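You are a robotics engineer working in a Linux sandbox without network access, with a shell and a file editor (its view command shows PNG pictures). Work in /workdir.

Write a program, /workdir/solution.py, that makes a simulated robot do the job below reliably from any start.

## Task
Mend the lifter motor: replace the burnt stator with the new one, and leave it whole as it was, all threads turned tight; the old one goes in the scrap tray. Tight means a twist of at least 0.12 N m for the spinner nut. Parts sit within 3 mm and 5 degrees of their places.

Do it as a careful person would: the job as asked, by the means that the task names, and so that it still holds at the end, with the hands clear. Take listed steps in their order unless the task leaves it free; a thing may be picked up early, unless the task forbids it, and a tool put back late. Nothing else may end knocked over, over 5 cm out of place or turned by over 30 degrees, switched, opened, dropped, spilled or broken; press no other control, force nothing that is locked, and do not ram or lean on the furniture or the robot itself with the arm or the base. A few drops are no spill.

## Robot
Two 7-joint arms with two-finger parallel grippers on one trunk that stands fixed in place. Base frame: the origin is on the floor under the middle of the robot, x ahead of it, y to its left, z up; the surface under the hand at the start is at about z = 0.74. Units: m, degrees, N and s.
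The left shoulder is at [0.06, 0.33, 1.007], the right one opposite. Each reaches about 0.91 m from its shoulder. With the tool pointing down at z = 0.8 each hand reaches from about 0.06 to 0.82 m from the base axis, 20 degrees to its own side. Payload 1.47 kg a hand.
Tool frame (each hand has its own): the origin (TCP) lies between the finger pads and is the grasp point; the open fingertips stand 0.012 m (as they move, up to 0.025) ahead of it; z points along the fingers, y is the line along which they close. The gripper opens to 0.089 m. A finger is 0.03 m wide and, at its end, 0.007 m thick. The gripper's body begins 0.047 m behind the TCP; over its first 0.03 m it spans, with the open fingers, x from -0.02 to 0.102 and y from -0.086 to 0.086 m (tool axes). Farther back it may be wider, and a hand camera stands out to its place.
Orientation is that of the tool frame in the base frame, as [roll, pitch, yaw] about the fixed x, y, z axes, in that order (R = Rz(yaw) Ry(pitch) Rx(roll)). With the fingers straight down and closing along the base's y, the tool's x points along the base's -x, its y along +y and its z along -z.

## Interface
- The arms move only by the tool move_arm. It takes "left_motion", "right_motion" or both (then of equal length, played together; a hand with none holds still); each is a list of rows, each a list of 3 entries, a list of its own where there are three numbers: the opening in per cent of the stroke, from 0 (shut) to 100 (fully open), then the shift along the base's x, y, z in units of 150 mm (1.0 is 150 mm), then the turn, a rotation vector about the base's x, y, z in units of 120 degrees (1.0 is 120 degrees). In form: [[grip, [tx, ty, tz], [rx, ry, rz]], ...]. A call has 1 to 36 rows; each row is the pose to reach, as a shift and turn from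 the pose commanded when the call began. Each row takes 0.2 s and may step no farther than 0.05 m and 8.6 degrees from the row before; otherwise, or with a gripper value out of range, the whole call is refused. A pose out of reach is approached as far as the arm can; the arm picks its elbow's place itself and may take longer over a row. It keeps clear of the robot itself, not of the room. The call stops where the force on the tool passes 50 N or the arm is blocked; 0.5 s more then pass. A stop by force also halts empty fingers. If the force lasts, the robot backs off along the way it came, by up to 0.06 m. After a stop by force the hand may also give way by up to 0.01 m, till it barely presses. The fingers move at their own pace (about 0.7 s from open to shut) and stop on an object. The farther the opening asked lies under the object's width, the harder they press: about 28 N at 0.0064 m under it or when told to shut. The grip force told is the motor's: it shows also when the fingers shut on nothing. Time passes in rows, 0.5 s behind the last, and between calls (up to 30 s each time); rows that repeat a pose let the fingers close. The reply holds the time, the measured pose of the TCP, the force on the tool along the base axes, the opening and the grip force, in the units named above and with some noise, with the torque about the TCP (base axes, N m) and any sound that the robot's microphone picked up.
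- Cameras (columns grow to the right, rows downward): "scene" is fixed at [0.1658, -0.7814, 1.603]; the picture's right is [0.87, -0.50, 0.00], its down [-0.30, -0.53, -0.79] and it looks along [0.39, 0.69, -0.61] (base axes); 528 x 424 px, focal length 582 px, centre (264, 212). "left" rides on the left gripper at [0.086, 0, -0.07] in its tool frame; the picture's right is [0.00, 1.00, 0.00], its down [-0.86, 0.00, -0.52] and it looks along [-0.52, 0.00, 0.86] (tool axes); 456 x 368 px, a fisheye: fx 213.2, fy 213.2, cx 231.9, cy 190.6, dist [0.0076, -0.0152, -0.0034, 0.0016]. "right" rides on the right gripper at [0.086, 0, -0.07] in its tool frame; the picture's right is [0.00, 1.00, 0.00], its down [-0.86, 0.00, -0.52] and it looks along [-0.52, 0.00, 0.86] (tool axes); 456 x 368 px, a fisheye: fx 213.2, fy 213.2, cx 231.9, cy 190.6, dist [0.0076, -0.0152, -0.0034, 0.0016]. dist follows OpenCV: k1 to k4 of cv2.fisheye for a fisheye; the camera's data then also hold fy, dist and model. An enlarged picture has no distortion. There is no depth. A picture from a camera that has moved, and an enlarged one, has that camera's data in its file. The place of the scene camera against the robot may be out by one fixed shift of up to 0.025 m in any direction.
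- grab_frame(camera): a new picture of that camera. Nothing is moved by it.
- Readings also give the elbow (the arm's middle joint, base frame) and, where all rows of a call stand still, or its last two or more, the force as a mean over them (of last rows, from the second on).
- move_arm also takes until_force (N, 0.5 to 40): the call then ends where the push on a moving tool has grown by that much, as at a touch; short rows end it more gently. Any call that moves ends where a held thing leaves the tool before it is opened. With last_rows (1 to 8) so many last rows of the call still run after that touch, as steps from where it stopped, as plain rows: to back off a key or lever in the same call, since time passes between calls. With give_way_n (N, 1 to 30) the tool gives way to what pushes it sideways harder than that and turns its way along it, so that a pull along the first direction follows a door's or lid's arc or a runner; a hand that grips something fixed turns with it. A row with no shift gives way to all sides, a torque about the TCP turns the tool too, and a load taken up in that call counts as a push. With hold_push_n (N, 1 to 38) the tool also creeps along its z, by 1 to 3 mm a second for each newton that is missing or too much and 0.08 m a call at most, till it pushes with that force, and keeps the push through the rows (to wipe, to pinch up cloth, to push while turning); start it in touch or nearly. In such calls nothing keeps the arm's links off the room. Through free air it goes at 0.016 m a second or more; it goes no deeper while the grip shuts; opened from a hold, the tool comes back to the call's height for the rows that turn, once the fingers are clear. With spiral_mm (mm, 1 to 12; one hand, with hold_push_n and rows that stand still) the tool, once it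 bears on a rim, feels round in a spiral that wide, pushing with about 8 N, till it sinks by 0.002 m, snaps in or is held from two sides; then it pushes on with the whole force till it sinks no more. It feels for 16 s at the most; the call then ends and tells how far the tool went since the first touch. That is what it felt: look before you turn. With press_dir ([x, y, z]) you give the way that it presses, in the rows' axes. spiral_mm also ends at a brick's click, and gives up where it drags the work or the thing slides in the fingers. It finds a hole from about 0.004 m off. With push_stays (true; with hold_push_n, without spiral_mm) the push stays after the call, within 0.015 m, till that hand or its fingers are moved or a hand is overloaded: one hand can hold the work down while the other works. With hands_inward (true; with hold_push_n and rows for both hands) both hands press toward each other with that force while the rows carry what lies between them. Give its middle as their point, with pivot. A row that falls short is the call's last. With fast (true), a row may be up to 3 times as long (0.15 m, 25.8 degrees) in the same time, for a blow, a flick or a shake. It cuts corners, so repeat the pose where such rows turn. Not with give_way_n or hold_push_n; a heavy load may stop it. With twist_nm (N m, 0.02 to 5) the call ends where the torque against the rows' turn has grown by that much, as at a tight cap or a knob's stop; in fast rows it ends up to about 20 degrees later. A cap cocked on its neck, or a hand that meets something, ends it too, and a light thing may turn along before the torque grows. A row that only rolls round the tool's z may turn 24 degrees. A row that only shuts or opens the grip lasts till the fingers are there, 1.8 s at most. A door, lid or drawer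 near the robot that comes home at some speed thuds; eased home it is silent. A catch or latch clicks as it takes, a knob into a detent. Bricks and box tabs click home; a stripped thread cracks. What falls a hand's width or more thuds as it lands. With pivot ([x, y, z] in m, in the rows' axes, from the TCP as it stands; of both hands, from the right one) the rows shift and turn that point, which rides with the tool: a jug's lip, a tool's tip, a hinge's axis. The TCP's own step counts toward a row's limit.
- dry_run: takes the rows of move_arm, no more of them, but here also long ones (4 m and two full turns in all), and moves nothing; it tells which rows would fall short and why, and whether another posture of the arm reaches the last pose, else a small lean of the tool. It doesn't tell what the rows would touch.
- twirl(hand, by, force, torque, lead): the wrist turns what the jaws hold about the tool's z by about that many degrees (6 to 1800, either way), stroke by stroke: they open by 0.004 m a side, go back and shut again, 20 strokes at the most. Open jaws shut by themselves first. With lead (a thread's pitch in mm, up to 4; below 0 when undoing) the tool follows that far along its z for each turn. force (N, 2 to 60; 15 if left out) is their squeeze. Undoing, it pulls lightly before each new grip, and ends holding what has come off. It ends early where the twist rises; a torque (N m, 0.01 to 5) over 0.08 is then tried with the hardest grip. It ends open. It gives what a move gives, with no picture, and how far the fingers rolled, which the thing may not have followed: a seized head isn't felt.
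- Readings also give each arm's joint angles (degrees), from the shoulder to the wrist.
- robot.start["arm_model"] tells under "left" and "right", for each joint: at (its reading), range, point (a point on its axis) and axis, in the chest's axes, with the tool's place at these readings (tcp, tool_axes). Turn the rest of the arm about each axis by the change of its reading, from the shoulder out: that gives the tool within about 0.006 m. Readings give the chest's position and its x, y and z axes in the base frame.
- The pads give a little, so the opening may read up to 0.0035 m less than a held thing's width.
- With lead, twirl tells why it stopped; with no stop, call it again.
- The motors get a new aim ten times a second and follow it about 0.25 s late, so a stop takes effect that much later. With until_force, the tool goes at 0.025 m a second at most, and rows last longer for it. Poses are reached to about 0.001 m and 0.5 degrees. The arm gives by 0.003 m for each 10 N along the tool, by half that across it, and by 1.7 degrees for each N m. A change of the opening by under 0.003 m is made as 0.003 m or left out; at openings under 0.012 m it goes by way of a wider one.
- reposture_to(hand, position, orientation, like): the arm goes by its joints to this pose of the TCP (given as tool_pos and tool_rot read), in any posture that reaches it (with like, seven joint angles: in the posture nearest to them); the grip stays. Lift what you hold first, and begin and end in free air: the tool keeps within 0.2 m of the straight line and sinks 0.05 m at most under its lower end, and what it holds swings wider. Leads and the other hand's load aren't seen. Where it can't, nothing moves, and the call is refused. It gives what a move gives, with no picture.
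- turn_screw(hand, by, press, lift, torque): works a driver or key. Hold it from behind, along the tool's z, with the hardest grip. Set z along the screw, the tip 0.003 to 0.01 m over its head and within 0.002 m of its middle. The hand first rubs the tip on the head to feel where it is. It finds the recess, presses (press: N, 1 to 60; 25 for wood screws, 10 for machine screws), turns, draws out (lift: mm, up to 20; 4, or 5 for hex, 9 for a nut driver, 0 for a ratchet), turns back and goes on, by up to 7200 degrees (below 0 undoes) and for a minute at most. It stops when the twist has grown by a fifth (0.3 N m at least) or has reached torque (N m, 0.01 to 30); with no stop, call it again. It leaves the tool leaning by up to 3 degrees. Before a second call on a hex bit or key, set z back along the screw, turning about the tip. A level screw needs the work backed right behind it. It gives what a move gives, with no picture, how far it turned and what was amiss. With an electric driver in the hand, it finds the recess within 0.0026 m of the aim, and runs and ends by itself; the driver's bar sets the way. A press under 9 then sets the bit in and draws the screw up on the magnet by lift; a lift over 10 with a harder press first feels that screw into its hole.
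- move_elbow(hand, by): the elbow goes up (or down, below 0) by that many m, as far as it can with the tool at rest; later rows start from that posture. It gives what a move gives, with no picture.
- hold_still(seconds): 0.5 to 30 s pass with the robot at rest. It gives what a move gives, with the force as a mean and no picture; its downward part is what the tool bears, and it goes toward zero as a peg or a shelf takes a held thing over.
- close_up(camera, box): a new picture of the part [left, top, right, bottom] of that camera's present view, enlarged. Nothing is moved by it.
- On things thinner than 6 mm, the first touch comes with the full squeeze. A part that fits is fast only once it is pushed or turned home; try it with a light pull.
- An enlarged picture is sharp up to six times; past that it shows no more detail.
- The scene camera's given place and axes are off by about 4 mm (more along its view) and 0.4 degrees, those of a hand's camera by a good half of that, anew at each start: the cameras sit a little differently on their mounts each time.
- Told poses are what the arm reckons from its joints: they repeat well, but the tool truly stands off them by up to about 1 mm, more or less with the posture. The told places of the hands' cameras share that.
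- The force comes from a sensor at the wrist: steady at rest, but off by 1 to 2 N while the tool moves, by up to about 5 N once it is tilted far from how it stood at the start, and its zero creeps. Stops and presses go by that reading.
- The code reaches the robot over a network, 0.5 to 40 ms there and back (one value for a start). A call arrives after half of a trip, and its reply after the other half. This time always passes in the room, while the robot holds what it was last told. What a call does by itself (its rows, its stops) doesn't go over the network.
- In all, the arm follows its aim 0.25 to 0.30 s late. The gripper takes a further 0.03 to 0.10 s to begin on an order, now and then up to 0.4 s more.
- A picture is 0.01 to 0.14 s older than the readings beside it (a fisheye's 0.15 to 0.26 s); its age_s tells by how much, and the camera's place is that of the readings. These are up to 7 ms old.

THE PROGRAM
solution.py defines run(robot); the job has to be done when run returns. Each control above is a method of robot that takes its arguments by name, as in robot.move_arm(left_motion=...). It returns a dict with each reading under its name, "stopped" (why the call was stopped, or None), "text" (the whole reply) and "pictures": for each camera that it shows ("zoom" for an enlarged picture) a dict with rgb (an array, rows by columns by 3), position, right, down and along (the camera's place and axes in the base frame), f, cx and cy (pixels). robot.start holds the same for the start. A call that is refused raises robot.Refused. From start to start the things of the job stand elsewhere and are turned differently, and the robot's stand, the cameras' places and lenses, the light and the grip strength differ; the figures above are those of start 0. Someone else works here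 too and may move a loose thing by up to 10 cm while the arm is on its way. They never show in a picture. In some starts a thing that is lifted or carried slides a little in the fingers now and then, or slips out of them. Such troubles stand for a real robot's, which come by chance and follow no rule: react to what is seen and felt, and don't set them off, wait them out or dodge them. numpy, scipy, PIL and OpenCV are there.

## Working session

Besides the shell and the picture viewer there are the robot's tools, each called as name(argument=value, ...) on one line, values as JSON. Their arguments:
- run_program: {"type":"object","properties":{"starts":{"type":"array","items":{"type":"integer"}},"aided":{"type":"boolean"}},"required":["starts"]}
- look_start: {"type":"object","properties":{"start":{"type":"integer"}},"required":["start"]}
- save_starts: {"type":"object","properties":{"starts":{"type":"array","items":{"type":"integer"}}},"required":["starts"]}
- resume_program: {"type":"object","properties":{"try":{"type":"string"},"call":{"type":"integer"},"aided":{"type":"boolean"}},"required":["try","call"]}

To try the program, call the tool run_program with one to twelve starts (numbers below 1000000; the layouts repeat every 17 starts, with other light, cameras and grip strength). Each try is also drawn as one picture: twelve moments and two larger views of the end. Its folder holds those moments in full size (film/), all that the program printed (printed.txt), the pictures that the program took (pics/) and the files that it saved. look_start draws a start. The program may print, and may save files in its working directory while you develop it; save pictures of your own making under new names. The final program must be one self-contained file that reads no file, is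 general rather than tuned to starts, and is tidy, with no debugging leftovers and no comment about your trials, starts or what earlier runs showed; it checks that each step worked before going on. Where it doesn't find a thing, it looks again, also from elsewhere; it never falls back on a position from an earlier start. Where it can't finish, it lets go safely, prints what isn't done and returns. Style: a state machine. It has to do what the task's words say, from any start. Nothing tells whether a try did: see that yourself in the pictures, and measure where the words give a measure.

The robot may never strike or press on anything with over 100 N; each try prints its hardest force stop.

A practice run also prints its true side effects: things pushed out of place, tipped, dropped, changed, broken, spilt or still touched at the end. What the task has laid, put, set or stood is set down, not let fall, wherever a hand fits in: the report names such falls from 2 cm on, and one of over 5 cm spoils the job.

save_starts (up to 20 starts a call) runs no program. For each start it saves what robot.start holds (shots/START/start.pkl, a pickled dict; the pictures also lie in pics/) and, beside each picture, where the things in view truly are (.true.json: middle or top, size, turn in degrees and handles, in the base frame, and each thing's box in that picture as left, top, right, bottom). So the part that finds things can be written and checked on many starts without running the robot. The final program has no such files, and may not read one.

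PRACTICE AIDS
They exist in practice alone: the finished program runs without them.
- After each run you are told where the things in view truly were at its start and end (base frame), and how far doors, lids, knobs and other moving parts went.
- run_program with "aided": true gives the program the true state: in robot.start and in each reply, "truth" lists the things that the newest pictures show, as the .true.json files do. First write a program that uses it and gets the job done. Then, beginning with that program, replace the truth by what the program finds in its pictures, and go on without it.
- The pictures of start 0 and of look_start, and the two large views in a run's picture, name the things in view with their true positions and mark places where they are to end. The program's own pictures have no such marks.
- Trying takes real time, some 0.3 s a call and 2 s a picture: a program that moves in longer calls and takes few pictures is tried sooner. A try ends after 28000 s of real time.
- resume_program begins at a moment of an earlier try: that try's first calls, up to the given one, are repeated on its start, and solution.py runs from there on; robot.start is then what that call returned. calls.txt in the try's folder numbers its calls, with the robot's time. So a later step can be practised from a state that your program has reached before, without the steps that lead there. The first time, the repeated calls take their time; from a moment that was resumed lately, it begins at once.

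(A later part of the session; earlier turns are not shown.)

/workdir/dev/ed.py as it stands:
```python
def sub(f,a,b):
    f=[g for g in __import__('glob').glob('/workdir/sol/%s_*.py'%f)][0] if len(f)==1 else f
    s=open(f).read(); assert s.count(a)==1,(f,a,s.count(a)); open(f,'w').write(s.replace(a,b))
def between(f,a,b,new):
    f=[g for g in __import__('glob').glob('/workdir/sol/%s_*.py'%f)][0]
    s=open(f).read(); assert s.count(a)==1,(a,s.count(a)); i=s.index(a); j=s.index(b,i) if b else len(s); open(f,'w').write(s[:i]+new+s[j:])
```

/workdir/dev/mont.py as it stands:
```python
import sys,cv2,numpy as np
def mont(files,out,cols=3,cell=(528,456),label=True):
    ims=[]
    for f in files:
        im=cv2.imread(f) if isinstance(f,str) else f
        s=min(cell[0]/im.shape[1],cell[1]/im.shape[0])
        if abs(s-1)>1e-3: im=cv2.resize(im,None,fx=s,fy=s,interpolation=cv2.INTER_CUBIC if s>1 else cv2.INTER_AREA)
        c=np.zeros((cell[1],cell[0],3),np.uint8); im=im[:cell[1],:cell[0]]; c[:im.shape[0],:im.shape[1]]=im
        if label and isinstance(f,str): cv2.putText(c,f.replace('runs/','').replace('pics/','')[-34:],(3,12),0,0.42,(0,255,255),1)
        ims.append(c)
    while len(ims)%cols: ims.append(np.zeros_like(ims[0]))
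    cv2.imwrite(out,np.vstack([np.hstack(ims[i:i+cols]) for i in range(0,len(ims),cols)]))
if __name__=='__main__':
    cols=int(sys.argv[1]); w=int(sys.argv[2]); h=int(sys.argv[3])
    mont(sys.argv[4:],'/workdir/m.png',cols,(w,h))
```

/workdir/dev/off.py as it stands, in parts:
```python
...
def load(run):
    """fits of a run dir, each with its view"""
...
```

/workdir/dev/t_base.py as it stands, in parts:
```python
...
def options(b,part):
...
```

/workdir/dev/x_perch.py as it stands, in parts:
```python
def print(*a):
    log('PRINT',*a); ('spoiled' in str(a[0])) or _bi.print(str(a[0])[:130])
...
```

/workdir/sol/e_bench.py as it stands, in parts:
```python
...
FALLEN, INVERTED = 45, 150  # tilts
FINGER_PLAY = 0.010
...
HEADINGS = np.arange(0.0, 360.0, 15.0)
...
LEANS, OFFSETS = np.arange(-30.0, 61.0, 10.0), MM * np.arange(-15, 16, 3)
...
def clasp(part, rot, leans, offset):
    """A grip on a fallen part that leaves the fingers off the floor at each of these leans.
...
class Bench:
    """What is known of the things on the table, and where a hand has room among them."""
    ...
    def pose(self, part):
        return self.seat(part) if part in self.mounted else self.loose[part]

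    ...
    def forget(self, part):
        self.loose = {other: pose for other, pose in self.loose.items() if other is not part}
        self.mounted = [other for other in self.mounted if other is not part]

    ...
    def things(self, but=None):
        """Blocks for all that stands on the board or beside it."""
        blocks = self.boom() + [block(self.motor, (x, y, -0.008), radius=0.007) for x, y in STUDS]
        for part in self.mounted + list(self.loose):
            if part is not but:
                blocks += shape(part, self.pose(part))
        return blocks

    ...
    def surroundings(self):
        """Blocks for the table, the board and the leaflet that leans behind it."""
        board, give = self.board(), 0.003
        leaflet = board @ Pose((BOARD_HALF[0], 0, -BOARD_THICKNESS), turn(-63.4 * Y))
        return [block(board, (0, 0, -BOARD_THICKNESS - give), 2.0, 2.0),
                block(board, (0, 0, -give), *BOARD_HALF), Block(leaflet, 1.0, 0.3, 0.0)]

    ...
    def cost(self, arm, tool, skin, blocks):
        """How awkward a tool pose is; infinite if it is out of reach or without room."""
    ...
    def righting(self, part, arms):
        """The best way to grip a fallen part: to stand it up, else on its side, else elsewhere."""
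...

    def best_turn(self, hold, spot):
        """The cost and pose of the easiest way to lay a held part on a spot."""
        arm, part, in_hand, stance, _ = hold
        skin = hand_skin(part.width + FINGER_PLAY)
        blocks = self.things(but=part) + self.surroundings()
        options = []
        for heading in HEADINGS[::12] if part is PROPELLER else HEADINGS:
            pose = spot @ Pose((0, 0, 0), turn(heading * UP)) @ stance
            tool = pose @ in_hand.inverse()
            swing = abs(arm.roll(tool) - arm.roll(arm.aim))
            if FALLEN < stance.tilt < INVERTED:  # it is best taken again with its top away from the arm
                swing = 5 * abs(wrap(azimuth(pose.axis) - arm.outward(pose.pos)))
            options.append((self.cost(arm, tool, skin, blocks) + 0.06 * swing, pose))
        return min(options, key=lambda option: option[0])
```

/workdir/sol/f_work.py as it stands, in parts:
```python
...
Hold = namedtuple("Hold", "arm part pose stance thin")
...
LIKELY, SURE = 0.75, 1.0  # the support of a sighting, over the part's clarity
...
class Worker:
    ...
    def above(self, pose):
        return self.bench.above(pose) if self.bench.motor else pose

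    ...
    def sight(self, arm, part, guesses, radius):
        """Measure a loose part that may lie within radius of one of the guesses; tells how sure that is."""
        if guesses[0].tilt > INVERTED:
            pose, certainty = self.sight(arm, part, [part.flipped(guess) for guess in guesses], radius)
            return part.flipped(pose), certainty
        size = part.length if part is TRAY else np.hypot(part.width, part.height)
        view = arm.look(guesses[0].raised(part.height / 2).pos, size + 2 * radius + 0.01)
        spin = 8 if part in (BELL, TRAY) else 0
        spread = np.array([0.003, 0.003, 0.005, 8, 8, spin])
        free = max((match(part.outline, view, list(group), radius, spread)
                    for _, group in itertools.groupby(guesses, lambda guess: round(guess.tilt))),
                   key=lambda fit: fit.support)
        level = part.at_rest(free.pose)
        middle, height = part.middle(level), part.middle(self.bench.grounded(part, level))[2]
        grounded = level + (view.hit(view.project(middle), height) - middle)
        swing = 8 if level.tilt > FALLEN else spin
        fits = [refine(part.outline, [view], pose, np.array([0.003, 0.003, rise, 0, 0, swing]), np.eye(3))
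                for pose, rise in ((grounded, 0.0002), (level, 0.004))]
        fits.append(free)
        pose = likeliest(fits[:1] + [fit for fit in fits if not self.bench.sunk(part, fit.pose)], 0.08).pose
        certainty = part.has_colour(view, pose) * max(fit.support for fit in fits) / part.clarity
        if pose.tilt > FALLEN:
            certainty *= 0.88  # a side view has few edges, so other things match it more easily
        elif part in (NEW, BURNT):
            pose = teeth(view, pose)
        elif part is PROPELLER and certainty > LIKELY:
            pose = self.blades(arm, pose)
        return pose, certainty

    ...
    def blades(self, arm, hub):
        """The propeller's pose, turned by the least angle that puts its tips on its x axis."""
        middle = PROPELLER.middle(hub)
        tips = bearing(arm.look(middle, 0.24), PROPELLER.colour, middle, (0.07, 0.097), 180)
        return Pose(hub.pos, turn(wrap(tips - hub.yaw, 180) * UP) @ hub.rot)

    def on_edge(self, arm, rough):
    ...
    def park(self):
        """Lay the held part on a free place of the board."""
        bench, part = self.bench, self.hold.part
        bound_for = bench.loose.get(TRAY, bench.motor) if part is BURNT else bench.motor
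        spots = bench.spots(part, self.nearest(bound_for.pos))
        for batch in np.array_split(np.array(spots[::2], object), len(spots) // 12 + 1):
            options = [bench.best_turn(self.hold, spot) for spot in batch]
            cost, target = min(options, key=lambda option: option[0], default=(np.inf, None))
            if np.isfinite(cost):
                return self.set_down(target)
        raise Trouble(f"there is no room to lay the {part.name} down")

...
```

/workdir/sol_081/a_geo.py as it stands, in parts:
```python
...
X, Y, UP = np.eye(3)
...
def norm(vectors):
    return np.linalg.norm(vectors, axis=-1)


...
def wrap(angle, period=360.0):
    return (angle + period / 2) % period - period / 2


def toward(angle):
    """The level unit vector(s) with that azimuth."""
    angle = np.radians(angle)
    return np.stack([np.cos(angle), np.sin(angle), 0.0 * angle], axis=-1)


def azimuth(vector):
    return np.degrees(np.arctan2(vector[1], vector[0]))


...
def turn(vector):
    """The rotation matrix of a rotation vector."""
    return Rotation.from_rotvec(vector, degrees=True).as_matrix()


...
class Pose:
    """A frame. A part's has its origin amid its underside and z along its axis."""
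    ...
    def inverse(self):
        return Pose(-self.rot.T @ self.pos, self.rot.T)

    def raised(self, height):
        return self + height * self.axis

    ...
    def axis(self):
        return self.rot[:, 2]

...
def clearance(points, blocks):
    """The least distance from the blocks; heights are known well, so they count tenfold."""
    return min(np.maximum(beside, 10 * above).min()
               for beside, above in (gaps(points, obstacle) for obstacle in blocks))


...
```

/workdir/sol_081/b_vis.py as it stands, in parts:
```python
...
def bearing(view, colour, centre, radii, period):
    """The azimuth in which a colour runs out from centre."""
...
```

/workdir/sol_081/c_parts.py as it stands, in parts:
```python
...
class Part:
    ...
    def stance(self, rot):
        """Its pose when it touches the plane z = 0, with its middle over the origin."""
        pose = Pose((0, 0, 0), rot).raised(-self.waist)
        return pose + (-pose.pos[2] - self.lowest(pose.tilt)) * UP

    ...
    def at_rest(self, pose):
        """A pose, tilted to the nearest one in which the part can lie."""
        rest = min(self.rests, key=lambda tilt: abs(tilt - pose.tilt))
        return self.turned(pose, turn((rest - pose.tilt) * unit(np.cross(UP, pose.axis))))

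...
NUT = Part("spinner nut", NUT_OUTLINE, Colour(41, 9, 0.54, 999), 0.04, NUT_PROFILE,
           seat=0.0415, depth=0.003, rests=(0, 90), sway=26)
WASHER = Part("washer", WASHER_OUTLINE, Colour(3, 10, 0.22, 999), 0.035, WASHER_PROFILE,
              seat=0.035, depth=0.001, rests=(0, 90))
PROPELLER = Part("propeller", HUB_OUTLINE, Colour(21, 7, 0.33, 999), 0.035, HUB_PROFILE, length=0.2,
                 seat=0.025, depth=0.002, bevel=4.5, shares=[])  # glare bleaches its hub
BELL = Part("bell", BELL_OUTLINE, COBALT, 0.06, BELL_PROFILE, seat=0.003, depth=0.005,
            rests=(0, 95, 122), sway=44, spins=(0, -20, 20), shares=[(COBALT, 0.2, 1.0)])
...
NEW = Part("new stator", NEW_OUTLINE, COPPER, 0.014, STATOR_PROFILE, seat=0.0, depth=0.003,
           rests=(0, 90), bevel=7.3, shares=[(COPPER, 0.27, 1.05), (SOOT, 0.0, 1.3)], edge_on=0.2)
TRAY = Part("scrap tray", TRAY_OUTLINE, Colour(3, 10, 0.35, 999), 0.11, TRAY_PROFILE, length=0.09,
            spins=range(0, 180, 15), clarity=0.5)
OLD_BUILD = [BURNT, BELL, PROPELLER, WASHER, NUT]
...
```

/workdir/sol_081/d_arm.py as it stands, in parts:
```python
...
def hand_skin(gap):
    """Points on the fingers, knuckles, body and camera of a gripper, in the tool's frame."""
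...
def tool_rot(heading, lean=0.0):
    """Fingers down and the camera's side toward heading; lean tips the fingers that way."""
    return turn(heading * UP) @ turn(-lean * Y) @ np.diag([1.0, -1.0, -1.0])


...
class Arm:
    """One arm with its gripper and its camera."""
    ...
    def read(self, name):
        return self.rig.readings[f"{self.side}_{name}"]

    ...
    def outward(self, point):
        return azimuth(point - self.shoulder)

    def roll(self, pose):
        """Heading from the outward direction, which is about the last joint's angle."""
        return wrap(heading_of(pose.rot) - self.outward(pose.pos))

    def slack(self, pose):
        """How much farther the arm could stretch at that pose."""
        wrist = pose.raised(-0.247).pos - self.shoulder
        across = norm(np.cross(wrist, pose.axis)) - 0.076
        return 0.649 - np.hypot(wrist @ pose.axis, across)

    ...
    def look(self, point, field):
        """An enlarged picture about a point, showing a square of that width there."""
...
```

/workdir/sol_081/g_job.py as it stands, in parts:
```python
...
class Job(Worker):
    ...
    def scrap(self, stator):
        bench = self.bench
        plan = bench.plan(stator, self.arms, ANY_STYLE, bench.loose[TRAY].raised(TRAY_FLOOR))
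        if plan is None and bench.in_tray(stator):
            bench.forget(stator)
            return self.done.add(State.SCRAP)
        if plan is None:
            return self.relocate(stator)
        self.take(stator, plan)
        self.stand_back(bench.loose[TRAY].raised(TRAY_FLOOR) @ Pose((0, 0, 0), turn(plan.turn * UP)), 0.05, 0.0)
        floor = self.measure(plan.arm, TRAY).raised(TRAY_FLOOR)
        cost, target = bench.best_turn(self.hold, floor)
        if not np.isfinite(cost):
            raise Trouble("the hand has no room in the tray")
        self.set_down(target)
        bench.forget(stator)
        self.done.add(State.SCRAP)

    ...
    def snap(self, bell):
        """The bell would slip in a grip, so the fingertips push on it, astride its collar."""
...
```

```bash
cd /workdir && cat > dev/snap.py <<'E'
exec(open('/workdir/dev/off.py').read())
_P={p.name:p for p in OLD_BUILD+[NEW,TRAY]}
def bench_at(run,n):
    S=pickle.load(open(glob.glob('/workdir/runs/%s*/dbg.pkl'%run)[0],'rb'))[0][n]
    b=Bench(); b.motor=Pose(*S['motor']); b.mounted=[_P[k] for k in S['mounted']]; b.loose={_P[k]:Pose(*v) for k,v in S['loose'].items()}
    b.yaws={_P[k]:v for k,v in S['yaws'].items()}; b.slackness=S['slack']
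    arms=[]
    for side,d in zip(('left','right'),S['arms']):
        a=Arm.__new__(Arm); a.side=side
        chest=Pose(S['start']['chest position'],np.array(S['start']['chest axes']).T)
        a.shoulder=chest(S['start']['arm_model'][side]['point'][0]); a.aim=Pose(*d['aim']); a.mount=Pose(*d['mount']); arms.append(a)
    return b,arms
E
python - <<'E'
exec(open('/workdir/dev/snap.py').read())
b,arms=bench_at('087_start12',822)
for p,v in b.loose.items(): print(p.name,v.pos,round(v.tilt),round(azimuth(v.axis)))
part=BELL; pose=b.loose[part]; skin=hand_skin(part.width+FINGER_PLAY); blocks=b.things(but=part)+b.surroundings()
headings=[way for way in azimuth(pose.axis)+HEADINGS if abs(toward(way+90)@pose.axis)<0.1]
for heading,first,last in itertools.product(headings,LEANS,LEANS):
    held=tool_rot(heading,first).T@pose.rot; stance=part.stance(tool_rot(heading,last)@held)
    if stance.tilt<part.sway:
        for off in OFFSETS:
            grip,cover=clasp(part,held,(first,last),off)
            if cover>0.3:
                t=pose@grip
                print(round(wrap(heading)),first,last,round(stance.tilt),off,round(cover,2),[(a.side,round(a.slack(t),3),round(a.slack(b.above(t)),3),round(a.roll(t))) for a in arms],round(clearance(t(skin),blocks),4))
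E
```

```text
scrap tray [ 0.644  -0.0983  0.749 ] 15 -90
spinner nut [0.5715 0.0723 0.7556] 0 -180
washer [0.5709 0.0109 0.7535] 0 -120
propeller [0.692  0.181  0.7541] 0 -148
bell [0.6227 0.0376 0.7847] 122 -33
-33 -30.0 50.0 42 -0.015 0.42 [('left', np.float64(-0.071), np.float64(-0.076), -6), ('right', np.float64(-0.024), np.float64(-0.027), -64)] 0.033
-33 -30.0 50.0 42 -0.012 0.58 [('left', np.float64(-0.068), np.float64(-0.073), -6), ('right', np.float64(-0.022), np.float64(-0.026), -65)] 0.0329
-33 -30.0 50.0 42 -0.009000000000000001 0.75 [('left', np.float64(-0.065), np.float64(-0.07), -6), ('right', np.float64(-0.021), np.float64(-0.024), -65)] 0.0342
-33 -30.0 50.0 42 -0.006 1.0 [('left', np.float64(-0.063), np.float64(-0.068), -6), ('right', np.float64(-0.019), np.float64(-0.023), -65)] 0.0335
-33 -30.0 50.0 42 -0.003 1.0 [('left', np.float64(-0.06), np.float64(-0.065), -6), ('right', np.float64(-0.018), np.float64(-0.021), -65)] 0.0331
-33 -30.0 50.0 42 0.0 1.0 [('left', np.float64(-0.058), np.float64(-0.063), -6), ('right', np.float64(-0.016), np.float64(-0.02), -65)] 0.0328
-33 -30.0 50.0 42 0.003 1.0 [('left', np.float64(-0.055), np.float64(-0.06), -6), ('right', np.float64(-0.015), np.float64(-0.018), -66)] 0.0328
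-33 -30.0 50.0 42 0.006 1.0 [('left', np.float64(-0.055), np.float64(-0.059), -6), ('right', np.float64(-0.015), np.float64(-0.018), -66)] 0.0364
-33 -30.0 60.0 32 -0.015 0.42 [('left', np.float64(-0.071), np.float64(-0.076), -6), ('right', np.float64(-0.024), np.float64(-0.027), -64)] 0.033
-33 -30.0 60.0 32 -0.012 0.58 [('left', np.float64(-0.068), np.float64(-0.073), -6), ('right', np.float64(-0.022), np.float64(-0.026), -65)] 0.0329
-33 -30.0 60.0 32 -0.009000000000000001 0.75 [('left', np.float64(-0.065), np.float64(-0.07), -6), ('right', np.float64(-0.021), np.float64(-0.024), -65)] 0.0342
-33 -30.0 60.0 32 -0.006 1.0 [('left', np.float64(-0.063), np.float64(-0.068), -6), ('right', np.float64(-0.019), np.float64(-0.023), -65)] 0.0335
-33 -30.0 60.0 32 -0.003 1.0 [('left', np.float64(-0.06), np.float64(-0.065), -6), ('right', np.float64(-0.018), np.float64(-0.021), -65)] 0.0331
-33 -30.0 60.0 32 0.0 1.0 [('left', np.float64(-0.058), np.float64(-0.063), -6), ('right', np.float64(-0.017), np.float64(-0.02), -65)] 0.0331
-33 -30.0 60.0 32 0.003 0.5 [('left', np.float64(-0.059), np.float64(-0.063), -6), ('right', np.float64(-0.017), np.float64(-0.02), -65)] 0.0383
-33 -20.0 60.0 42 -0.015 0.42 [('left', np.float64(-0.025), np.float64(-0.031), -6), ('right', np.float64(-0.0), np.float64(-0.005), -65)] 0.0385
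-33 -20.0 60.0 42 -0.012 0.58 [('left', np.float64(-0.023), np.float64(-0.028), -6), ('right', np.float64(0.001), np.float64(-0.003), -65)] 0.0384
-33 -20.0 60.0 42 -0.009000000000000001 0.83 [('left', np.float64(-0.02), np.float64(-0.025), -6), ('right', np.float64(0.003), np.float64(-0.002), -65)] 0.0385
-33 -20.0 60.0 42 -0.006 1.0 [('left', np.float64(-0.017), np.float64(-0.023), -6), ('right', np.float64(0.004), np.float64(-0.0), -65)] 0.0386
-33 -20.0 60.0 42 -0.003 1.0 [('left', np.float64(-0.014), np.float64(-0.02), -6), ('right', np.float64(0.006), np.float64(0.001), -65)] 0.0391
-33 -20.0 60.0 42 0.0 1.0 [('left', np.float64(-0.012), np.float64(-0.017), -6), ('right', np.float64(0.007), np.float64(0.002), -66)] 0.039
-33 -20.0 60.0 42 0.003 1.0 [('left', np.float64(-0.01), np.float64(-0.015), -6), ('right', np.float64(0.008), np.float64(0.004), -66)] 0.0406
147 50.0 -30.0 42 -0.012 0.58 [('left', np.float64(-0.137), np.float64(-0.139), 174), ('right', np.float64(-0.059), np.float64(-0.059), 114)] 0.0435
147 50.0 -30.0 42 -0.009000000000000001 0.83 [('left', np.float64(-0.138), np.float64(-0.14), 174), ('right', np.float64(-0.059), np.float64(-0.059), 114)] 0.0426
147 50.0 -30.0 42 -0.006 1.0 [('left', np.float64(-0.14), np.float64(-0.141), 174), ('right', np.float64(-0.061), np.float64(-0.061), 115)] 0.0428
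147 50.0 -30.0 42 -0.003 1.0 [('left', np.float64(-0.141), np.float64(-0.143), 174), ('right', np.float64(-0.062), np.float64(-0.062), 115)] 0.042
147 50.0 -30.0 42 0.0 1.0 [('left', np.float64(-0.143), np.float64(-0.145), 174), ('right', np.float64(-0.063), np.float64(-0.063), 115)] 0.0402
147 50.0 -30.0 42 0.003 1.0 [('left', np.float64(-0.145), np.float64(-0.147), 174), ('right', np.float64(-0.065), np.float64(-0.064), 115)] 0.0342
147 50.0 -30.0 42 0.006 1.0 [('left', np.float64(-0.147), np.float64(-0.149), 174), ('right', np.float64(-0.066), np.float64(-0.066), 115)] 0.0357
147 50.0 -30.0 42 0.009000000000000001 0.83 [('left', np.float64(-0.151), np.float64(-0.153), 174), ('right', np.float64(-0.069), np.float64(-0.068), 115)] 0.0206
147 50.0 -30.0 42 0.012 0.33 [('left', np.float64(-0.156), np.float64(-0.158), 174), ('right', np.float64(-0.072), np.float64(-0.072), 116)] 0.0
147 60.0 -30.0 32 -0.009000000000000001 0.67 [('left', np.float64(-0.179), np.float64(-0.179), 174), ('right', np.float64(-0.084), np.float64(-0.082), 115)] 0.0
147 60.0 -30.0 32 -0.006 1.0 [('left', np.float64(-0.179), np.float64(-0.179), 174), ('right', np.float64(-0.084), np.float64(-0.082), 115)] 0.0
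147 60.0 -30.0 32 -0.003 1.0 [('left', np.float64(-0.179), np.float64(-0.179), 174), ('right', np.float64(-0.085), np.float64(-0.082), 115)] 0.0
147 60.0 -30.0 32 0.0 1.0 [('left', np.float64(-0.181), np.float64(-0.181), 174), ('right', np.float64(-0.086), np.float64(-0.083), 115)] 0.0
147 60.0 -30.0 32 0.003 1.0 [('left', np.float64(-0.182), np.float64(-0.182), 174), ('right', np.float64(-0.087), np.float64(-0.084), 115)] 0.0
147 60.0 -30.0 32 0.006 1.0 [('left', np.float64(-0.186), np.float64(-0.185), 174), ('right', np.float64(-0.089), np.float64(-0.086), 115)] 0.0
147 60.0 -30.0 32 0.009000000000000001 0.42 [('left', np.float64(-0.192), np.float64(-0.191), 174), ('right', np.float64(-0.093), np.float64(-0.09), 116)] 0.0
147 60.0 -20.0 42 -0.015 0.42 [('left', np.float64(-0.173), np.float64(-0.173), 174), ('right', np.float64(-0.08), np.float64(-0.078), 114)] 0.0322
147 60.0 -20.0 42 -0.012 0.67 [('left', np.float64(-0.175), np.float64(-0.175), 174), ('right', np.float64(-0.081), np.float64(-0.079), 115)] 0.0094
147 60.0 -20.0 42 -0.009000000000000001 0.83 [('left', np.float64(-0.176), np.float64(-0.176), 174), ('right', np.float64(-0.082), np.float64(-0.08), 115)] 0.0
147 60.0 -20.0 42 -0.006 1.0 [('left', np.float64(-0.178), np.float64(-0.178), 174), ('right', np.float64(-0.084), np.float64(-0.081), 115)] 0.0
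147 60.0 -20.0 42 -0.003 1.0 [('left', np.float64(-0.179), np.float64(-0.179), 174), ('right', np.float64(-0.085), np.float64(-0.082), 115)] 0.0
147 60.0 -20.0 42 0.0 1.0 [('left', np.float64(-0.181), np.float64(-0.181), 174), ('right', np.float64(-0.086), np.float64(-0.083), 115)] 0.0
147 60.0 -20.0 42 0.003 1.0 [('left', np.float64(-0.182), np.float64(-0.182), 174), ('right', np.float64(-0.087), np.float64(-0.084), 115)] 0.0
147 60.0 -20.0 42 0.006 1.0 [('left', np.float64(-0.186), np.float64(-0.185), 174), ('right', np.float64(-0.089), np.float64(-0.086), 115)] 0.0
147 60.0 -20.0 42 0.009000000000000001 0.42 [('left', np.float64(-0.192), np.float64(-0.191), 174), ('right', np.float64(-0.093), np.float64(-0.09), 116)] 0.0
```

```bash
cd /workdir && sed -n 596,662p runs/087_start9/log.txt | cut -c1-230; ls runs/087_start9/fit_44*.jpg runs/087_start9/fit_45*.jpg; python dev/mont.py 3 400 400 $(ls runs/087_start9/fit_44*.jpg runs/087_start9/fit_45*.jpg | tail -6)
```

```text
  451 FIT <genexpr> propeller 0.33 [0.6199 0.0835 0.758 ] tilt 42.8 yaw -1.3 moved [-21.7   1.6  -1.3] err [-20.9   3.6 -65.3] true tilt 47 yaw -92.0
  451 FIT <genexpr> propeller 0.34 [0.6365 0.0715 0.7693] tilt 50.0 yaw 4.7 moved [ -5.1 -11.5   0. ] err [-10.3 -10.  -54.5] true tilt 47 yaw -92.0
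  451 FIT <genexpr> propeller 0.35 [0.6327 0.0784 0.7777] tilt 47.7 yaw 2.3 moved [-8.9 -4.7  0.4] err [-14.7   0.8 -45.9] true tilt 47 yaw -92.0
  451 FIT <genexpr> propeller 0.38 [0.6374 0.0713 0.7869] tilt 49.8 yaw 2.4 moved [ -4.2 -11.7   1.6] err [ -9.7 -10.  -36.9] true tilt 47 yaw -92.0
  451 FIT <genexpr> propeller 0.53 [0.6428 0.0777 0.8066] tilt 39.1 yaw 0.0 moved [ 1.2 -4.2  7.3] err [  1.9  -1.8 -16.5] true tilt 47 yaw -92.0
  451 FIT <genexpr> propeller 0.84 [0.6407 0.0783 0.8221] tilt 44.7 yaw 0.4 moved [-0.9 -3.6 14.8] err [ 0.2 -1.1 -1.4] true tilt 47 yaw -92.0
  451 FIT <genexpr> propeller 0.88 [0.6407 0.0783 0.822 ] tilt 44.8 yaw 0.6 moved [-0.9 -4.7 12.8] err [ 0.2 -1.2 -1.4] true tilt 47 yaw -92.0
  451 FIT <genexpr> propeller 0.90 [0.6406 0.0784 0.8226] tilt 45.0 yaw 0.4 moved [-1.  -3.6  7.3] err [ 0.1 -1.1 -0.9] true tilt 47 yaw -92.0
  453 BEVEL propeller 0.03 true tilt 47
  FOUND propeller [0.6406 0.0784 0.8226] tilt 45 0.13/0.13/0.36/0.90* was None err [-2.7  2.8 -0.9] tt 47
  PLAN washer (0.1, 'left', 'head', -15, 'lean', 0, 'off', 0, 'turn', 0.0)
  PLAN spinner nut (0.3, 'left', 'head', -30, 'lean', 0, 'off', 0, 'turn', 0.0)
  PLAN propeller (61.9, 'left', 'head', 85, 'lean', 45, 'off', -15, 'turn', 0.0)
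STATE 453 MOVE propeller t 966.0
  PLAN propeller (61.9, 'left', 'head', 85, 'lean', 45, 'off', -15, 'turn', 0.0)
  454 move<travel<reach L 4 [0.5895, 0.1009, 0.8729] [180.0, -25.1, -23.3] J7 16.6 E1.27 F [0.29, 1.72, -0.01] g 0.0276   
  455 move<travel<reach L 20 [0.6447, 0.0933, 0.8855] [-174.2, -0.6, 84.9] J7 109.5 E1.19 F [-0.27, 0.88, 0.1] g 0.0276   
  456 FIT <genexpr> propeller 0.28 [0.6489 0.0706 0.8241] tilt 48.1 yaw 93.4 moved [ 8.2 -7.7  1.6] err [ 4.3 -4.7  0.5] true tilt 47 yaw -92.0
PRINT Setback while trying to move the propeller to a free place: the propeller is no longer where it was.
  PLAN washer (0.1, 'left', 'head', -15, 'lean', 0, 'off', 0, 'turn', 0.0)
  PLAN spinner nut (0.3, 'left', 'head', -30, 'lean', 0, 'off', 0, 'turn', 0.0)
 state 456 REVIEW propeller t 975.0
  457 move<travel<hover L 20 [0.5213, 0.1308, 0.9845] [-179.9, -25.1, -23.5] J7 -2.8 E1.30 F [0.19, 1.88, -0.07] g 0.0888   
  459 move<travel<approach_motor L 8 [0.6421, 0.0791, 0.8747] [-180.0, 0.0, -23.4] J7 4.9 E1.21 F [0.37, 1.24, -0.09] g 0.0888   
  460 SEAT propeller False not 0.25 rise 0.2 yaw 88.6 true [0.804, 0.85]
  461 move<travel<hover L 8 [0.5207, 0.1311, 0.9838] [-179.9, -24.9, -23.5] J7 -3.7 E1.30 F [-0.21, 1.95, 0.17] g 0.0888   
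  463 move<travel<hover L 7 [0.6129, 0.0989, 0.8694] [-180.0, -25.1, -22.5] J7 8.7 E1.27 F [0.49, 1.61, -0.26] g 0.0888   
  464 FIT <genexpr> propeller 0.23 [0.6529 0.0742 0.7522] tilt 7.8 yaw 86.6 moved [-13.1  -2.3  -1.8] err [  9.4  -5.2 -69.8] true tilt 47 yaw -92.0
  464 FIT <genexpr> propeller 0.36 [0.6505 0.075  0.7563] tilt 24.6 yaw 85.9 moved [-15.5  -3.   -0.5] err [  8.4  -4.7 -66.2] true tilt 47 yaw -92.0
  464 FIT <genexpr> propeller 0.38 [0.6432 0.0689 0.7608] tilt 56.5 yaw 88.8 moved [-22.8 -11.6  -0.4] err [  3.  -11.8 -63.4] true tilt 47 yaw -92.0
  464 FIT <genexpr> propeller 0.41 [0.6517 0.0772 0.8143] tilt 33.9 yaw 83.6 moved [-14.3  -2.3   7. ] err [ 4.9 -1.5 -8.5] true tilt 47 yaw -92.0
  466 move<travel<hover L 7 [0.7323, 0.1383, 0.87] [180.0, -24.9, -15.7] J7 6.9 E1.22 F [0.41, 1.74, -0.15] g 0.0888   
  467 FIT <genexpr> propeller 0.13 [0.7773 0.1401 0.7402] tilt 0.9 yaw 90.0 moved [-9.5 17.4  0.2] err [133.4  61.2 -81.8] true tilt 47 yaw -92.0
  467 FIT <genexpr> propeller 0.16 [0.7736 0.1401 0.7432] tilt 21.2 yaw 90.3 moved [-13.2  15.8   0.5] err [131.4  60.9 -79.1] true tilt 47 yaw -92.0
  467 FIT <genexpr> propeller 0.22 [0.7686 0.1395 0.7434] tilt 50.4 yaw 90.8 moved [-18.2  13.9  -1.9] err [128.4  60.1 -80.4] true tilt 47 yaw -92.0
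  467 FIT <genexpr> propeller 0.26 [0.7828 0.1257 0.7479] tilt 51.0 yaw 90.5 moved [-4.  -1.   0.7] err [134.9  47.3 -75.9] true tilt 47 yaw -92.0
  469 move<travel<hover L 6 [0.6168, 0.1625, 0.8704] [-179.9, -25.1, -16.7] J7 6.9 E1.27 F [-0.35, 1.84, -0.07] g 0.0888   
  470 FIT <genexpr> propeller 0.25 [0.693  0.1493 0.7538] tilt 0.6 yaw 82.9 moved [21.7  3.6 -0.1] err [ 49.   70.4 -68.2] true tilt 47 yaw -92.0
  470 FIT <genexpr> propeller 0.39 [0.6926 0.1617 0.7556] tilt 57.4 yaw 85.5 moved [21.3 13.  -3.7] err [ 49.2  78.5 -68.7] true tilt 47 yaw -92.0
  472 move<travel<hover L 5 [0.5887, 0.1019, 0.8701] [-180.0, -25.1, -23.4] J7 7.6 E1.28 F [0.01, 1.68, -0.19] g 0.0888   
  473 FIT <genexpr> propeller 0.25 [0.6281 0.0814 0.7486] tilt 6.4 yaw -0.1 moved [-13.5   2.4  -5.4] err [-16.4   2.5 -73.4] true tilt 47 yaw -92.0
  473 FIT <genexpr> propeller 0.31 [0.631  0.0831 0.7551] tilt 23.6 yaw -1.9 moved [-10.6   2.6  -1.7] err [-14.8   3.3 -67.3] true tilt 47 yaw -92.0
  473 FIT <genexpr> propeller 0.31 [0.6255 0.0613 0.7601] tilt 46.7 yaw 2.1 moved [-16.1 -20.6   0.8] err [-15.7 -15.4 -63.5] true tilt 47 yaw -92.0
  473 FIT <genexpr> propeller 0.36 [0.637  0.0731 0.7597] tilt 58.0 yaw -0.3 moved [-4.6 -9.9 -1.6] err [ -9.7  -9.1 -64.7] true tilt 47 yaw -92.0
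  473 FIT <genexpr> propeller 0.36 [0.6378 0.0717 0.7919] tilt 51.3 yaw 2.6 moved [ -3.8 -11.3  -1.4] err [ -9.3  -9.7 -32. ] true tilt 47 yaw -92.0
  473 FIT <genexpr> propeller 0.41 [0.629  0.0852 0.8055] tilt 1.7 yaw -0.2 moved [-12.6   6.2  11.6] err [-14.9   6.2 -16.5] true tilt 47 yaw -92.0
  473 FIT <genexpr> propeller 0.47 [0.6429 0.0776 0.8073] tilt 39.4 yaw -0.0 moved [ 1.3 -4.3  8. ] err [  2.1  -1.9 -15.8] true tilt 47 yaw -92.0
  473 FIT <genexpr> propeller 0.88 [0.6408 0.0783 0.8226] tilt 44.8 yaw 0.4 moved [-0.8 -3.6 15.4] err [ 0.3 -1.2 -0.8] true tilt 47 yaw -92.0
  473 FIT <genexpr> propeller 0.93 [0.6408 0.0784 0.8233] tilt 45.0 yaw 0.3 moved [-0.8 -3.6  8. ] err [ 0.3 -1.1 -0.2] true tilt 47 yaw -92.0
  473 FIT <genexpr> propeller 0.94 [0.6407 0.0784 0.8234] tilt 45.1 yaw 0.6 moved [-0.9 -4.7  6.1] err [ 0.3 -1.1 -0.1] true tilt 47 yaw -92.0
  FOUND propeller [0.6407 0.0784 0.8234] tilt 45 0.11/0.11/0.33/0.94* was None err [ 0.3 -1.1 -0.1] tt 47
  PLAN washer (0.1, 'left', 'head', -15, 'lean', 0, 'off', 0, 'turn', 0.0)
  PLAN spinner nut (0.3, 'left', 'head', -30, 'lean', 0, 'off', 0, 'turn', 0.0)
  PLAN propeller None
STATE 473 SHOVE propeller t 994.5
  474 move<travel<travel L 11 [0.4801, 0.3598, 0.9999] [-179.8, -15.1, 0.2] J7 -5.5 E1.30 F [-0.18, 1.83, -0.1] g 0.0888   
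  475 move<travel<shove R 16 [0.5857, 0.0954, 0.8703] [-179.4, 0.1, 4.0] J7 37.5 E1.16 F [0.04, 0.53, 0.16] g 0.0   
  476 feel<lower<shove R 24 [0.5856, 0.0961, 0.789] [-179.4, 0.1, 4.0] J7 37.8 E1.14 F [0.05, 0.25, 0.27] g 0.0 {'until_force': 6}  
  477 feel<shove<_EXPERIMENT R 12 [0.5853, 0.0962, 0.7805] [-179.4, 0.1, 4.0] J7 37.8 E1.14 F [0.1, 0.31, 0.29] g 0.0 {'until_force': 3}  
  478 feel<shove<_EXPERIMENT R 31 [0.5902, 0.0259, 0.7799] [-179.4, 0.1, 4.0] J7 32.8 E1.18 F [0.02, 0.34, 0.05] g 0.0 {'until_force': 6}  
  479 move<shove<_EXPERIMENT R 4 [0.5898, 0.0291, 0.7828] [-179.4, 0.1, 4.0] J7 33.0 E1.18 F [0.03, 0.18, 0.06] g 0.0   
  480 move<shove<_EXPERIMENT R 6 [0.5898, 0.0287, 0.8696] [-179.4, 0.1, 4.0] J7 32.6 E1.20 F [-0.04, 0.15, 0.32] g 0.0   
  PLAN washer (0.1, 'left', 'head', -15, 'lean', 0, 'off', 0, 'turn', 0.0)
  PLAN spinner nut (0.3, 'left', 'head', -30, 'lean', 0, 'off', 0, 'turn', 0.0)
 state 480 REVIEW propeller t 1022.4
  481 move<travel<travel R 14 [0.4803, -0.3593, 0.9998] [-179.4, -14.6, -0.3] J7 -1.9 E1.30 F [-0.02, -0.16, 0.19] g 0.0   
  482 move<travel<hover L 9 [0.5215, 0.1305, 0.9843] [-179.9, -25.3, -23.2] J7 -3.3 E1.30 F [0.31, 1.72, 0.13] g 0.0888   
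runs/087_start9/fit_442.jpg
runs/087_start9/fit_445.jpg
runs/087_start9/fit_448.jpg
runs/087_start9/fit_451.jpg
runs/087_start9/fit_456.jpg
```

View /workdir/m.png

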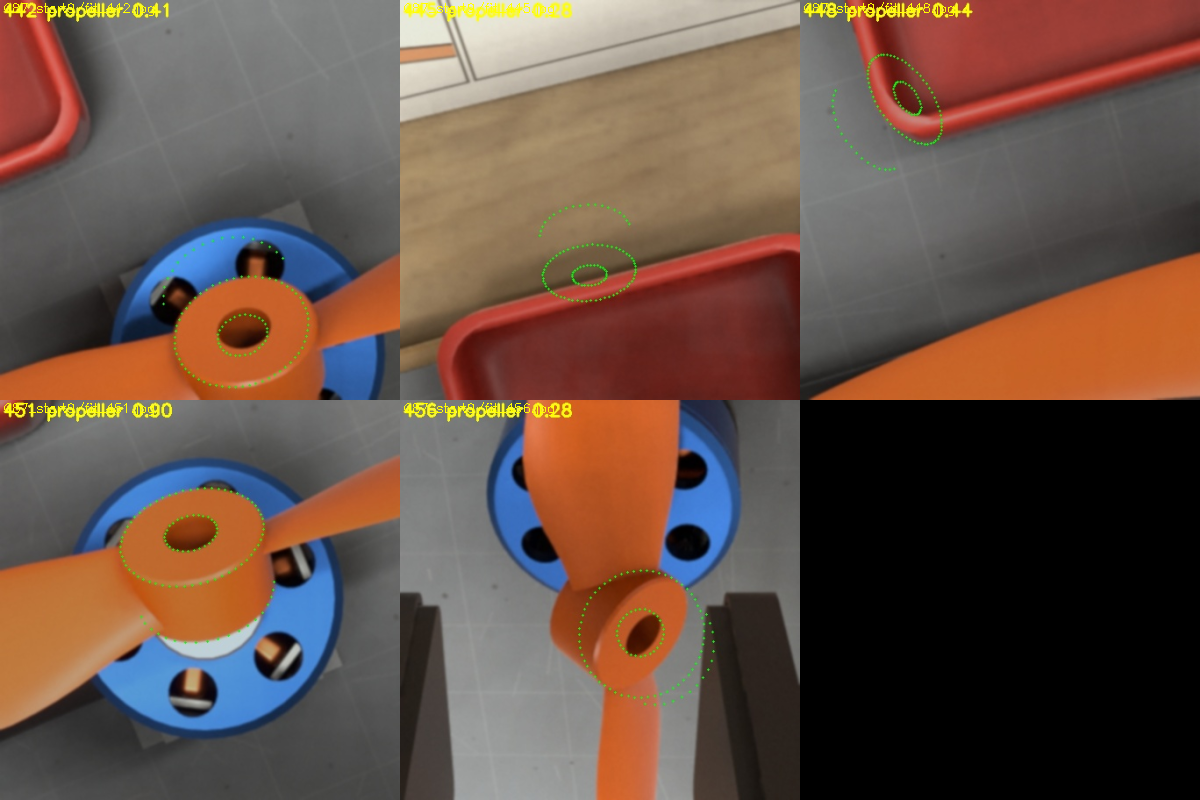

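```bash
cd /workdir && python - <<'E'
exec(open('dev/ed.py').read())
sub('f','''        """The propeller's pose, turned by the least angle that puts its tips on its x axis."""
        middle = PROPELLER.middle(hub)
        tips = bearing(arm.look(middle, 0.24), PROPELLER.colour, middle, (0.07, 0.097), 180)
        return Pose(hub.pos, turn(wrap(tips - hub.yaw, 180) * UP) @ hub.rot)
''','''        """The propeller's pose, spun by the least angle that puts its tips on its x axis."""
        middle = PROPELLER.middle(hub)
        tips = bearing(arm.look(middle, 0.24), PROPELLER.colour, middle, (0.07, 0.097), 180)
        along = hub.rot.T @ np.cross(toward(tips + 90), hub.axis)
        return hub @ Pose((0, 0, 0), turn(wrap(azimuth(along), 180) * UP))
''')
sub('f','''        elif part is PROPELLER and certainty > LIKELY:
            pose = self.blades(arm, pose)
''','''        if part is PROPELLER and certainty > LIKELY:
            pose = self.blades(arm, pose)
''')
sub('e','''    def best_turn(self, hold, spot):
        """The cost and pose of the easiest way to lay a held part on a spot."""
''','''    def best_turn(self, hold, spot, arms):
        """The cost and pose of the easiest way to lay a held part on a spot."""
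''')
sub('e','''            swing = abs(arm.roll(tool) - arm.roll(arm.aim))
            if FALLEN < stance.tilt < INVERTED:  # it is best taken again with its top away from the arm
                swing = 5 * abs(wrap(azimuth(pose.axis) - arm.outward(pose.pos)))
            options.append((self.cost(arm, tool, skin, blocks) + 0.06 * swing, pose))
''','''            cost = self.cost(arm, tool, skin, blocks) + 0.06 * abs(arm.roll(tool) - arm.roll(arm.aim))
            if FALLEN < stance.tilt < INVERTED:  # the grip that will stand it up needs reach and room too
                lean = part.sway - part.rests[-1] + LEANS[-2]
                again = Pose(part.middle(pose), tool_rot(azimuth(pose.axis), lean)).raised(-0.012)
                cost += min(self.cost(other, again, skin, self.things(but=part)) for other in arms)
            options.append((cost, pose))
''')
sub('f','bench.best_turn(self.hold, spot)','bench.best_turn(self.hold, spot, self.arms)')
sub('g','bench.best_turn(self.hold, floor)','bench.best_turn(self.hold, floor, self.arms)')
E
grep -n "def yaw" -A4 sol/a_geo.py; grep -n "def azimuth" -A3 sol/a_geo.py;  grep -n "def wrap" -A3 sol/a_geo.py; grep -n "stance" sol/*.py | cut -c1-170
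```

```text
102:    def yaw(self):
103-        return azimuth(self.upright().rot[:, 0])
104-
105-
106-# An obstacle: all that lies under a rectangle, widened by radius. top is the rectangle's frame.
45:def azimuth(vector):
46-    return np.degrees(np.arctan2(vector[1], vector[0]))
47-
48-
35:def wrap(angle, period=360.0):
36-    return (angle + period / 2) % period - period / 2
37-
38-
sol/a_geo.py:122:    """The least distance from the blocks; heights are known well, so they count tenfold."""
sol/c_parts.py:112:    def stance(self, rot):
sol/e_bench.py:8:# stance: how the part is to touch the board when it is laid down. thin: too thin to be felt.
sol/e_bench.py:9:Plan = namedtuple("Plan", "cost arm grip turn stance thin", defaults=[0.0, Pose((0, 0, 0)), False])
sol/e_bench.py:224:            stance = part.stance(tool_rot(heading, last) @ held)
sol/e_bench.py:225:            ranks = (stance.tilt < part.sway, abs(stance.tilt - part.rests[-1]) < 11, first == last)
sol/e_bench.py:227:                unrest = 1000 * ranks.index(True) or 2 * stance.tilt
sol/e_bench.py:228:                turns.append((unrest + self.aversion(part, heading), held, (first, last), stance))
sol/e_bench.py:230:        for unrest, held, leans, stance in sorted(turns, key=lambda option: option[0]):
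sol/e_bench.py:236:                    best = min(best, Plan(cost, arm, grip, 0.0, stance), key=lambda plan: plan.cost)
sol/e_bench.py:252:                                 stance=middle.raised(-PROPELLER.waist), thin=True)
sol/e_bench.py:354:        arm, part, in_hand, stance, _ = hold
sol/e_bench.py:359:            pose = spot @ Pose((0, 0, 0), turn(heading * UP)) @ stance
sol/e_bench.py:362:            if FALLEN < stance.tilt < INVERTED:  # the grip that will stand it up needs reach and room too
sol/f_work.py:4:# A part in a hand; pose is in the tool's frame, stance and thin are as in a plan.
sol/f_work.py:5:Hold = namedtuple("Hold", "arm part pose stance thin")
sol/f_work.py:370:        return Hold(arm, part, plan.grip.inverse(), plan.stance, plan.thin)
```

```bash
cd /workdir && python - <<'E'
exec(open('dev/ed.py').read())
sub('e','''        arm, part, in_hand, stance, _ = hold
''','''        arm, part, in_hand, stance, thin = hold
''')
sub('e','''            if FALLEN < stance.tilt < INVERTED:  # the grip that will stand it up needs reach and room too
''','''            if FALLEN < stance.tilt < INVERTED and not thin:  # the grip that stands it up needs reach too
''')
E
cat > dev/t_park.py <<'E'
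exec(open('/workdir/dev/snap.py').read())
import re,time,sys
from multiprocessing import Pool
runs=sorted(glob.glob('/workdir/runs/*/dbg.pkl'))
cases={}
for r in runs[::-1]:
    d=r.split('/')[-2]; k=int(d.split('start')[1])%17
    if k in cases: continue
    try: L=open(r.replace('dbg.pkl','log.txt')).read()
    except: continue
    m=re.search(r'^STATE (\d+) FIT bell',L,re.M)
    if m and int(d[:3])>40: cases[k]=(d,int(m.group(1)))
def one(k):
    d,n=cases[k]; out=[]
    for part,tilt in ((BELL,132),(NEW,90),(NUT,90),(WASHER,90)):
      for ai in 0,1:
        b,arms=bench_at(d+'/../'+d,n); b.forget(part); arm=arms[ai]; arm.aim=Pose(b.motor.pos+0.1*UP,tool_rot(arm.outward(b.motor.pos)))
        first,last=(0,10) if part is BELL else (-30,60)
        rot=turn((122 if part is BELL else 180)*Y)
        held=tool_rot(0,first).T@rot; stance=part.stance(tool_rot(0,last)@held)
        grip,cover=clasp(part,held,(first,last),0.0)
        hold=Hold(arm,part,grip.inverse(),stance,False)
        spots=b.spots(part,min(arms,key=lambda a:norm(a.shoulder-b.motor.pos))); t=time.process_time(); res=None
        for nb,batch in enumerate(np.array_split(np.array(spots[::2],object),len(spots)//12+1)):
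            cost,target=min([b.best_turn(hold,s,arms) for s in batch],key=lambda o:o[0],default=(np.inf,None))
            if np.isfinite(cost):
                tt=time.process_time()-t
                b.loose[part]=part.at_rest(target); p=b.righting(part,arms); res='%s%s:b%d %.0fs %s'%(part.name[:4],arm.side[0],nb,tt,p and round(p.cost)); break
        out.append(res or '%s%s:NONE'%(part.name[:4],arm.side[0]))
    return '%2d %s '%(k,np.round(b.motor.pos[:2],2))+' | '.join(out)
with Pool(8) as p:
    for s in p.imap(one,sorted(cases)): print(s)
E
nproc; OMP_NUM_THREADS=1 timeout 550 python dev/t_park.py
```

```text
2
 0 [0.64 0.03] belll:b0 0s 73 | bellr:b0 0s 76 | new l:b0 0s 34 | new r:b0 0s 50 | spinl:b27 12s 52 | spinr:b27 11s 53 | washl:NONE | washr:NONE
 1 [0.74 0.18] belll:b0 0s 75 | bellr:b1 1s 77 | new l:b0 0s 52 | new r:b0 0s 51 | spinl:b16 7s 54 | spinr:b16 6s 54 | washl:NONE | washr:NONE
 2 [0.69 0.08] belll:b0 0s 80 | bellr:b1 1s 77 | new l:b0 0s 81 | new r:b0 0s 66 | spinl:b18 8s 54 | spinr:b19 7s 53 | washl:NONE | washr:NONE
 3 [0.69 0.08] belll:b0 0s 74 | bellr:b0 0s 87 | new l:b0 0s 52 | new r:b0 0s 42 | spinl:b19 8s 52 | spinr:b19 7s 53 | washl:NONE | washr:NONE
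 4 [0.64 0.03] belll:b0 0s 73 | bellr:b0 0s 76 | new l:b0 0s 34 | new r:b0 0s 38 | spinl:b27 12s 52 | spinr:b27 11s 53 | washl:NONE | washr:NONE
 5 [0.69 0.08] belll:b0 0s 78 | bellr:b0 0s 77 | new l:b0 0s 54 | new r:b0 0s 61 | spinl:b18 8s 85 | spinr:b19 8s 53 | washl:NONE | washr:NONE
 6 [0.64 0.13] belll:b0 0s 73 | bellr:b0 0s 77 | new l:b0 0s 49 | new r:b0 0s 45 | spinl:b37 16s 54 | spinr:NONE | washl:NONE | washr:NONE
 7 [0.69 0.08] belll:b0 0s 79 | bellr:b1 1s 77 | new l:b0 0s 79 | new r:b0 0s 55 | spinl:b19 8s 54 | spinr:NONE | washl:NONE | washr:NONE
 8 [0.64 0.18] belll:b0 0s 78 | bellr:b0 0s 79 | new l:b0 1s 31 | new r:b0 0s 33 | spinl:b37 16s 52 | spinr:b37 15s 52 | washl:NONE | washr:NONE
 9 [0.64 0.08] belll:b0 0s 76 | bellr:b0 0s 73 | new l:b0 0s 54 | new r:b0 0s 86 | spinl:b30 13s 77 | spinr:b30 12s 77 | washl:NONE | washr:NONE
10 [0.69 0.08] belll:b0 0s 76 | bellr:b0 0s 77 | new l:b0 0s 40 | new r:b0 0s 32 | spinl:b17 7s 54 | spinr:b18 7s 53 | washl:NONE | washr:NONE
11 [0.64 0.18] belll:b0 0s 73 | bellr:b0 0s 76 | new l:b0 0s 65 | new r:b0 0s 43 | spinl:b40 17s 52 | spinr:b40 16s 52 | washl:NONE | washr:NONE
12 [0.64 0.13] belll:b0 0s 79 | bellr:b0 0s 80 | new l:b0 0s 51 | new r:b0 0s 34 | spinl:b37 16s 54 | spinr:NONE | washl:NONE | washr:NONE
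13 [0.69 0.08] belll:b0 0s 80 | bellr:b1 1s 77 | new l:b0 0s 35 | new r:b0 0s 47 | spinl:b19 8s 52 | spinr:b19 8s 53 | washl:NONE | washr:NONE
14 [0.69 0.18] belll:b0 0s 78 | bellr:b0 0s 78 | new l:b0 0s 56 | new r:b0 0s 56 | spinl:b26 11s 54 | spinr:NONE | washl:NONE | washr:NONE
15 [0.64 0.08] belll:b0 0s 79 | bellr:b0 0s 81 | new l:b0 1s 54 | new r:b0 1s 54 | spinl:b27 12s 65 | spinr:NONE | washl:NONE | washr:NONEmultiprocessing.pool.RemoteTraceback: 
"""
Traceback (most recent call last):
  File "/workdir/dev/t_park.py", line 17, in one
    b,arms=bench_at(d+'/../'+d,n); b.forget(part); arm=arms[ai]; arm.aim=Pose(b.motor.pos+0.1*UP,tool_rot(arm.outward(b.motor.pos)))
           ~~~~~~~~^^^^^^^^^^^^^^
  File "<string>", line 4, in bench_at
KeyError: 171
"""

The above exception was the direct cause of the following exception:

Traceback (most recent call last):
  File "/workdir/dev/t_park.py", line 32, in <module>
    for s in p.imap(one,sorted(cases)): print(s)
             ~~~~~~^^^^^^^^^^^^^^^^^^^
KeyError: 171
```

```bash
cd /workdir && python - <<'E'
s=open('dev/t_park.py').read()
old=s[s.index("        first,last=(0,10)"):s.index("        spots=b.spots")]
new='''        spot=b.spots(part,arm)[0]; b.loose[part]=spot@part.stance(turn((122 if part is BELL else 180)*Y))
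        if part is BELL: continue
        p=b.righting(part,[arm]); b.forget(part)
        if not p: out.append('noplan'); continue
        hold=Hold(arm,part,p.grip.inverse(),p.stance,False); out.append('to%d'%p.stance.tilt)
'''
s=s.replace(old,new).replace("sorted(cases))","sorted(cases)[:16:2])").replace("Pool(8)","Pool(2)")
open('dev/t_park2.py','w').write(s)
E
OMP_NUM_THREADS=1 timeout 550 python dev/t_park2.py | sed 's/ | / /g'
```

```text
 0 [0.64 0.03] to100 new l:b0 0s 38 to100 new r:b0 0s 35 to100 spinl:b0 1s 53 to99 spinr:b0 1s 52 noplan noplan
 2 [0.69 0.08] to99 new l:b0 0s 74 to99 new r:b0 0s 60 to99 spinl:b0 0s 52 to100 spinr:b0 0s 53 noplan noplan
 4 [0.64 0.03] to99 new l:b0 0s 37 to99 new r:b0 0s 42 to100 spinl:b0 0s 53 to100 spinr:b0 0s 52 noplan noplan
 6 [0.64 0.13] to99 new l:b0 0s 35 to99 new r:b0 0s 42 to100 spinl:b0 0s 52 to99 spinr:b0 0s 55 noplan noplan
 8 [0.64 0.18] to100 new l:b0 0s 44 to99 new r:b0 0s 31 to99 spinl:b0 0s 52 to100 spinr:b0 0s 55 noplan noplan
10 [0.69 0.08] to99 new l:b0 0s 41 to99 new r:b1 1s 52 to99 spinl:b0 0s 52 to100 spinr:b0 0s 54 noplan noplan
12 [0.64 0.13] to99 new l:b0 0s 35 to99 new r:b0 0s 50 to100 spinl:b0 0s 52 to99 spinr:b0 0s 55 noplan noplan
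14 [0.69 0.18] to99 new l:b0 0s 46 to99 new r:b0 0s 56 to100 spinl:b0 0s 52 to100 spinr:b0 0s 54 noplan noplan
```

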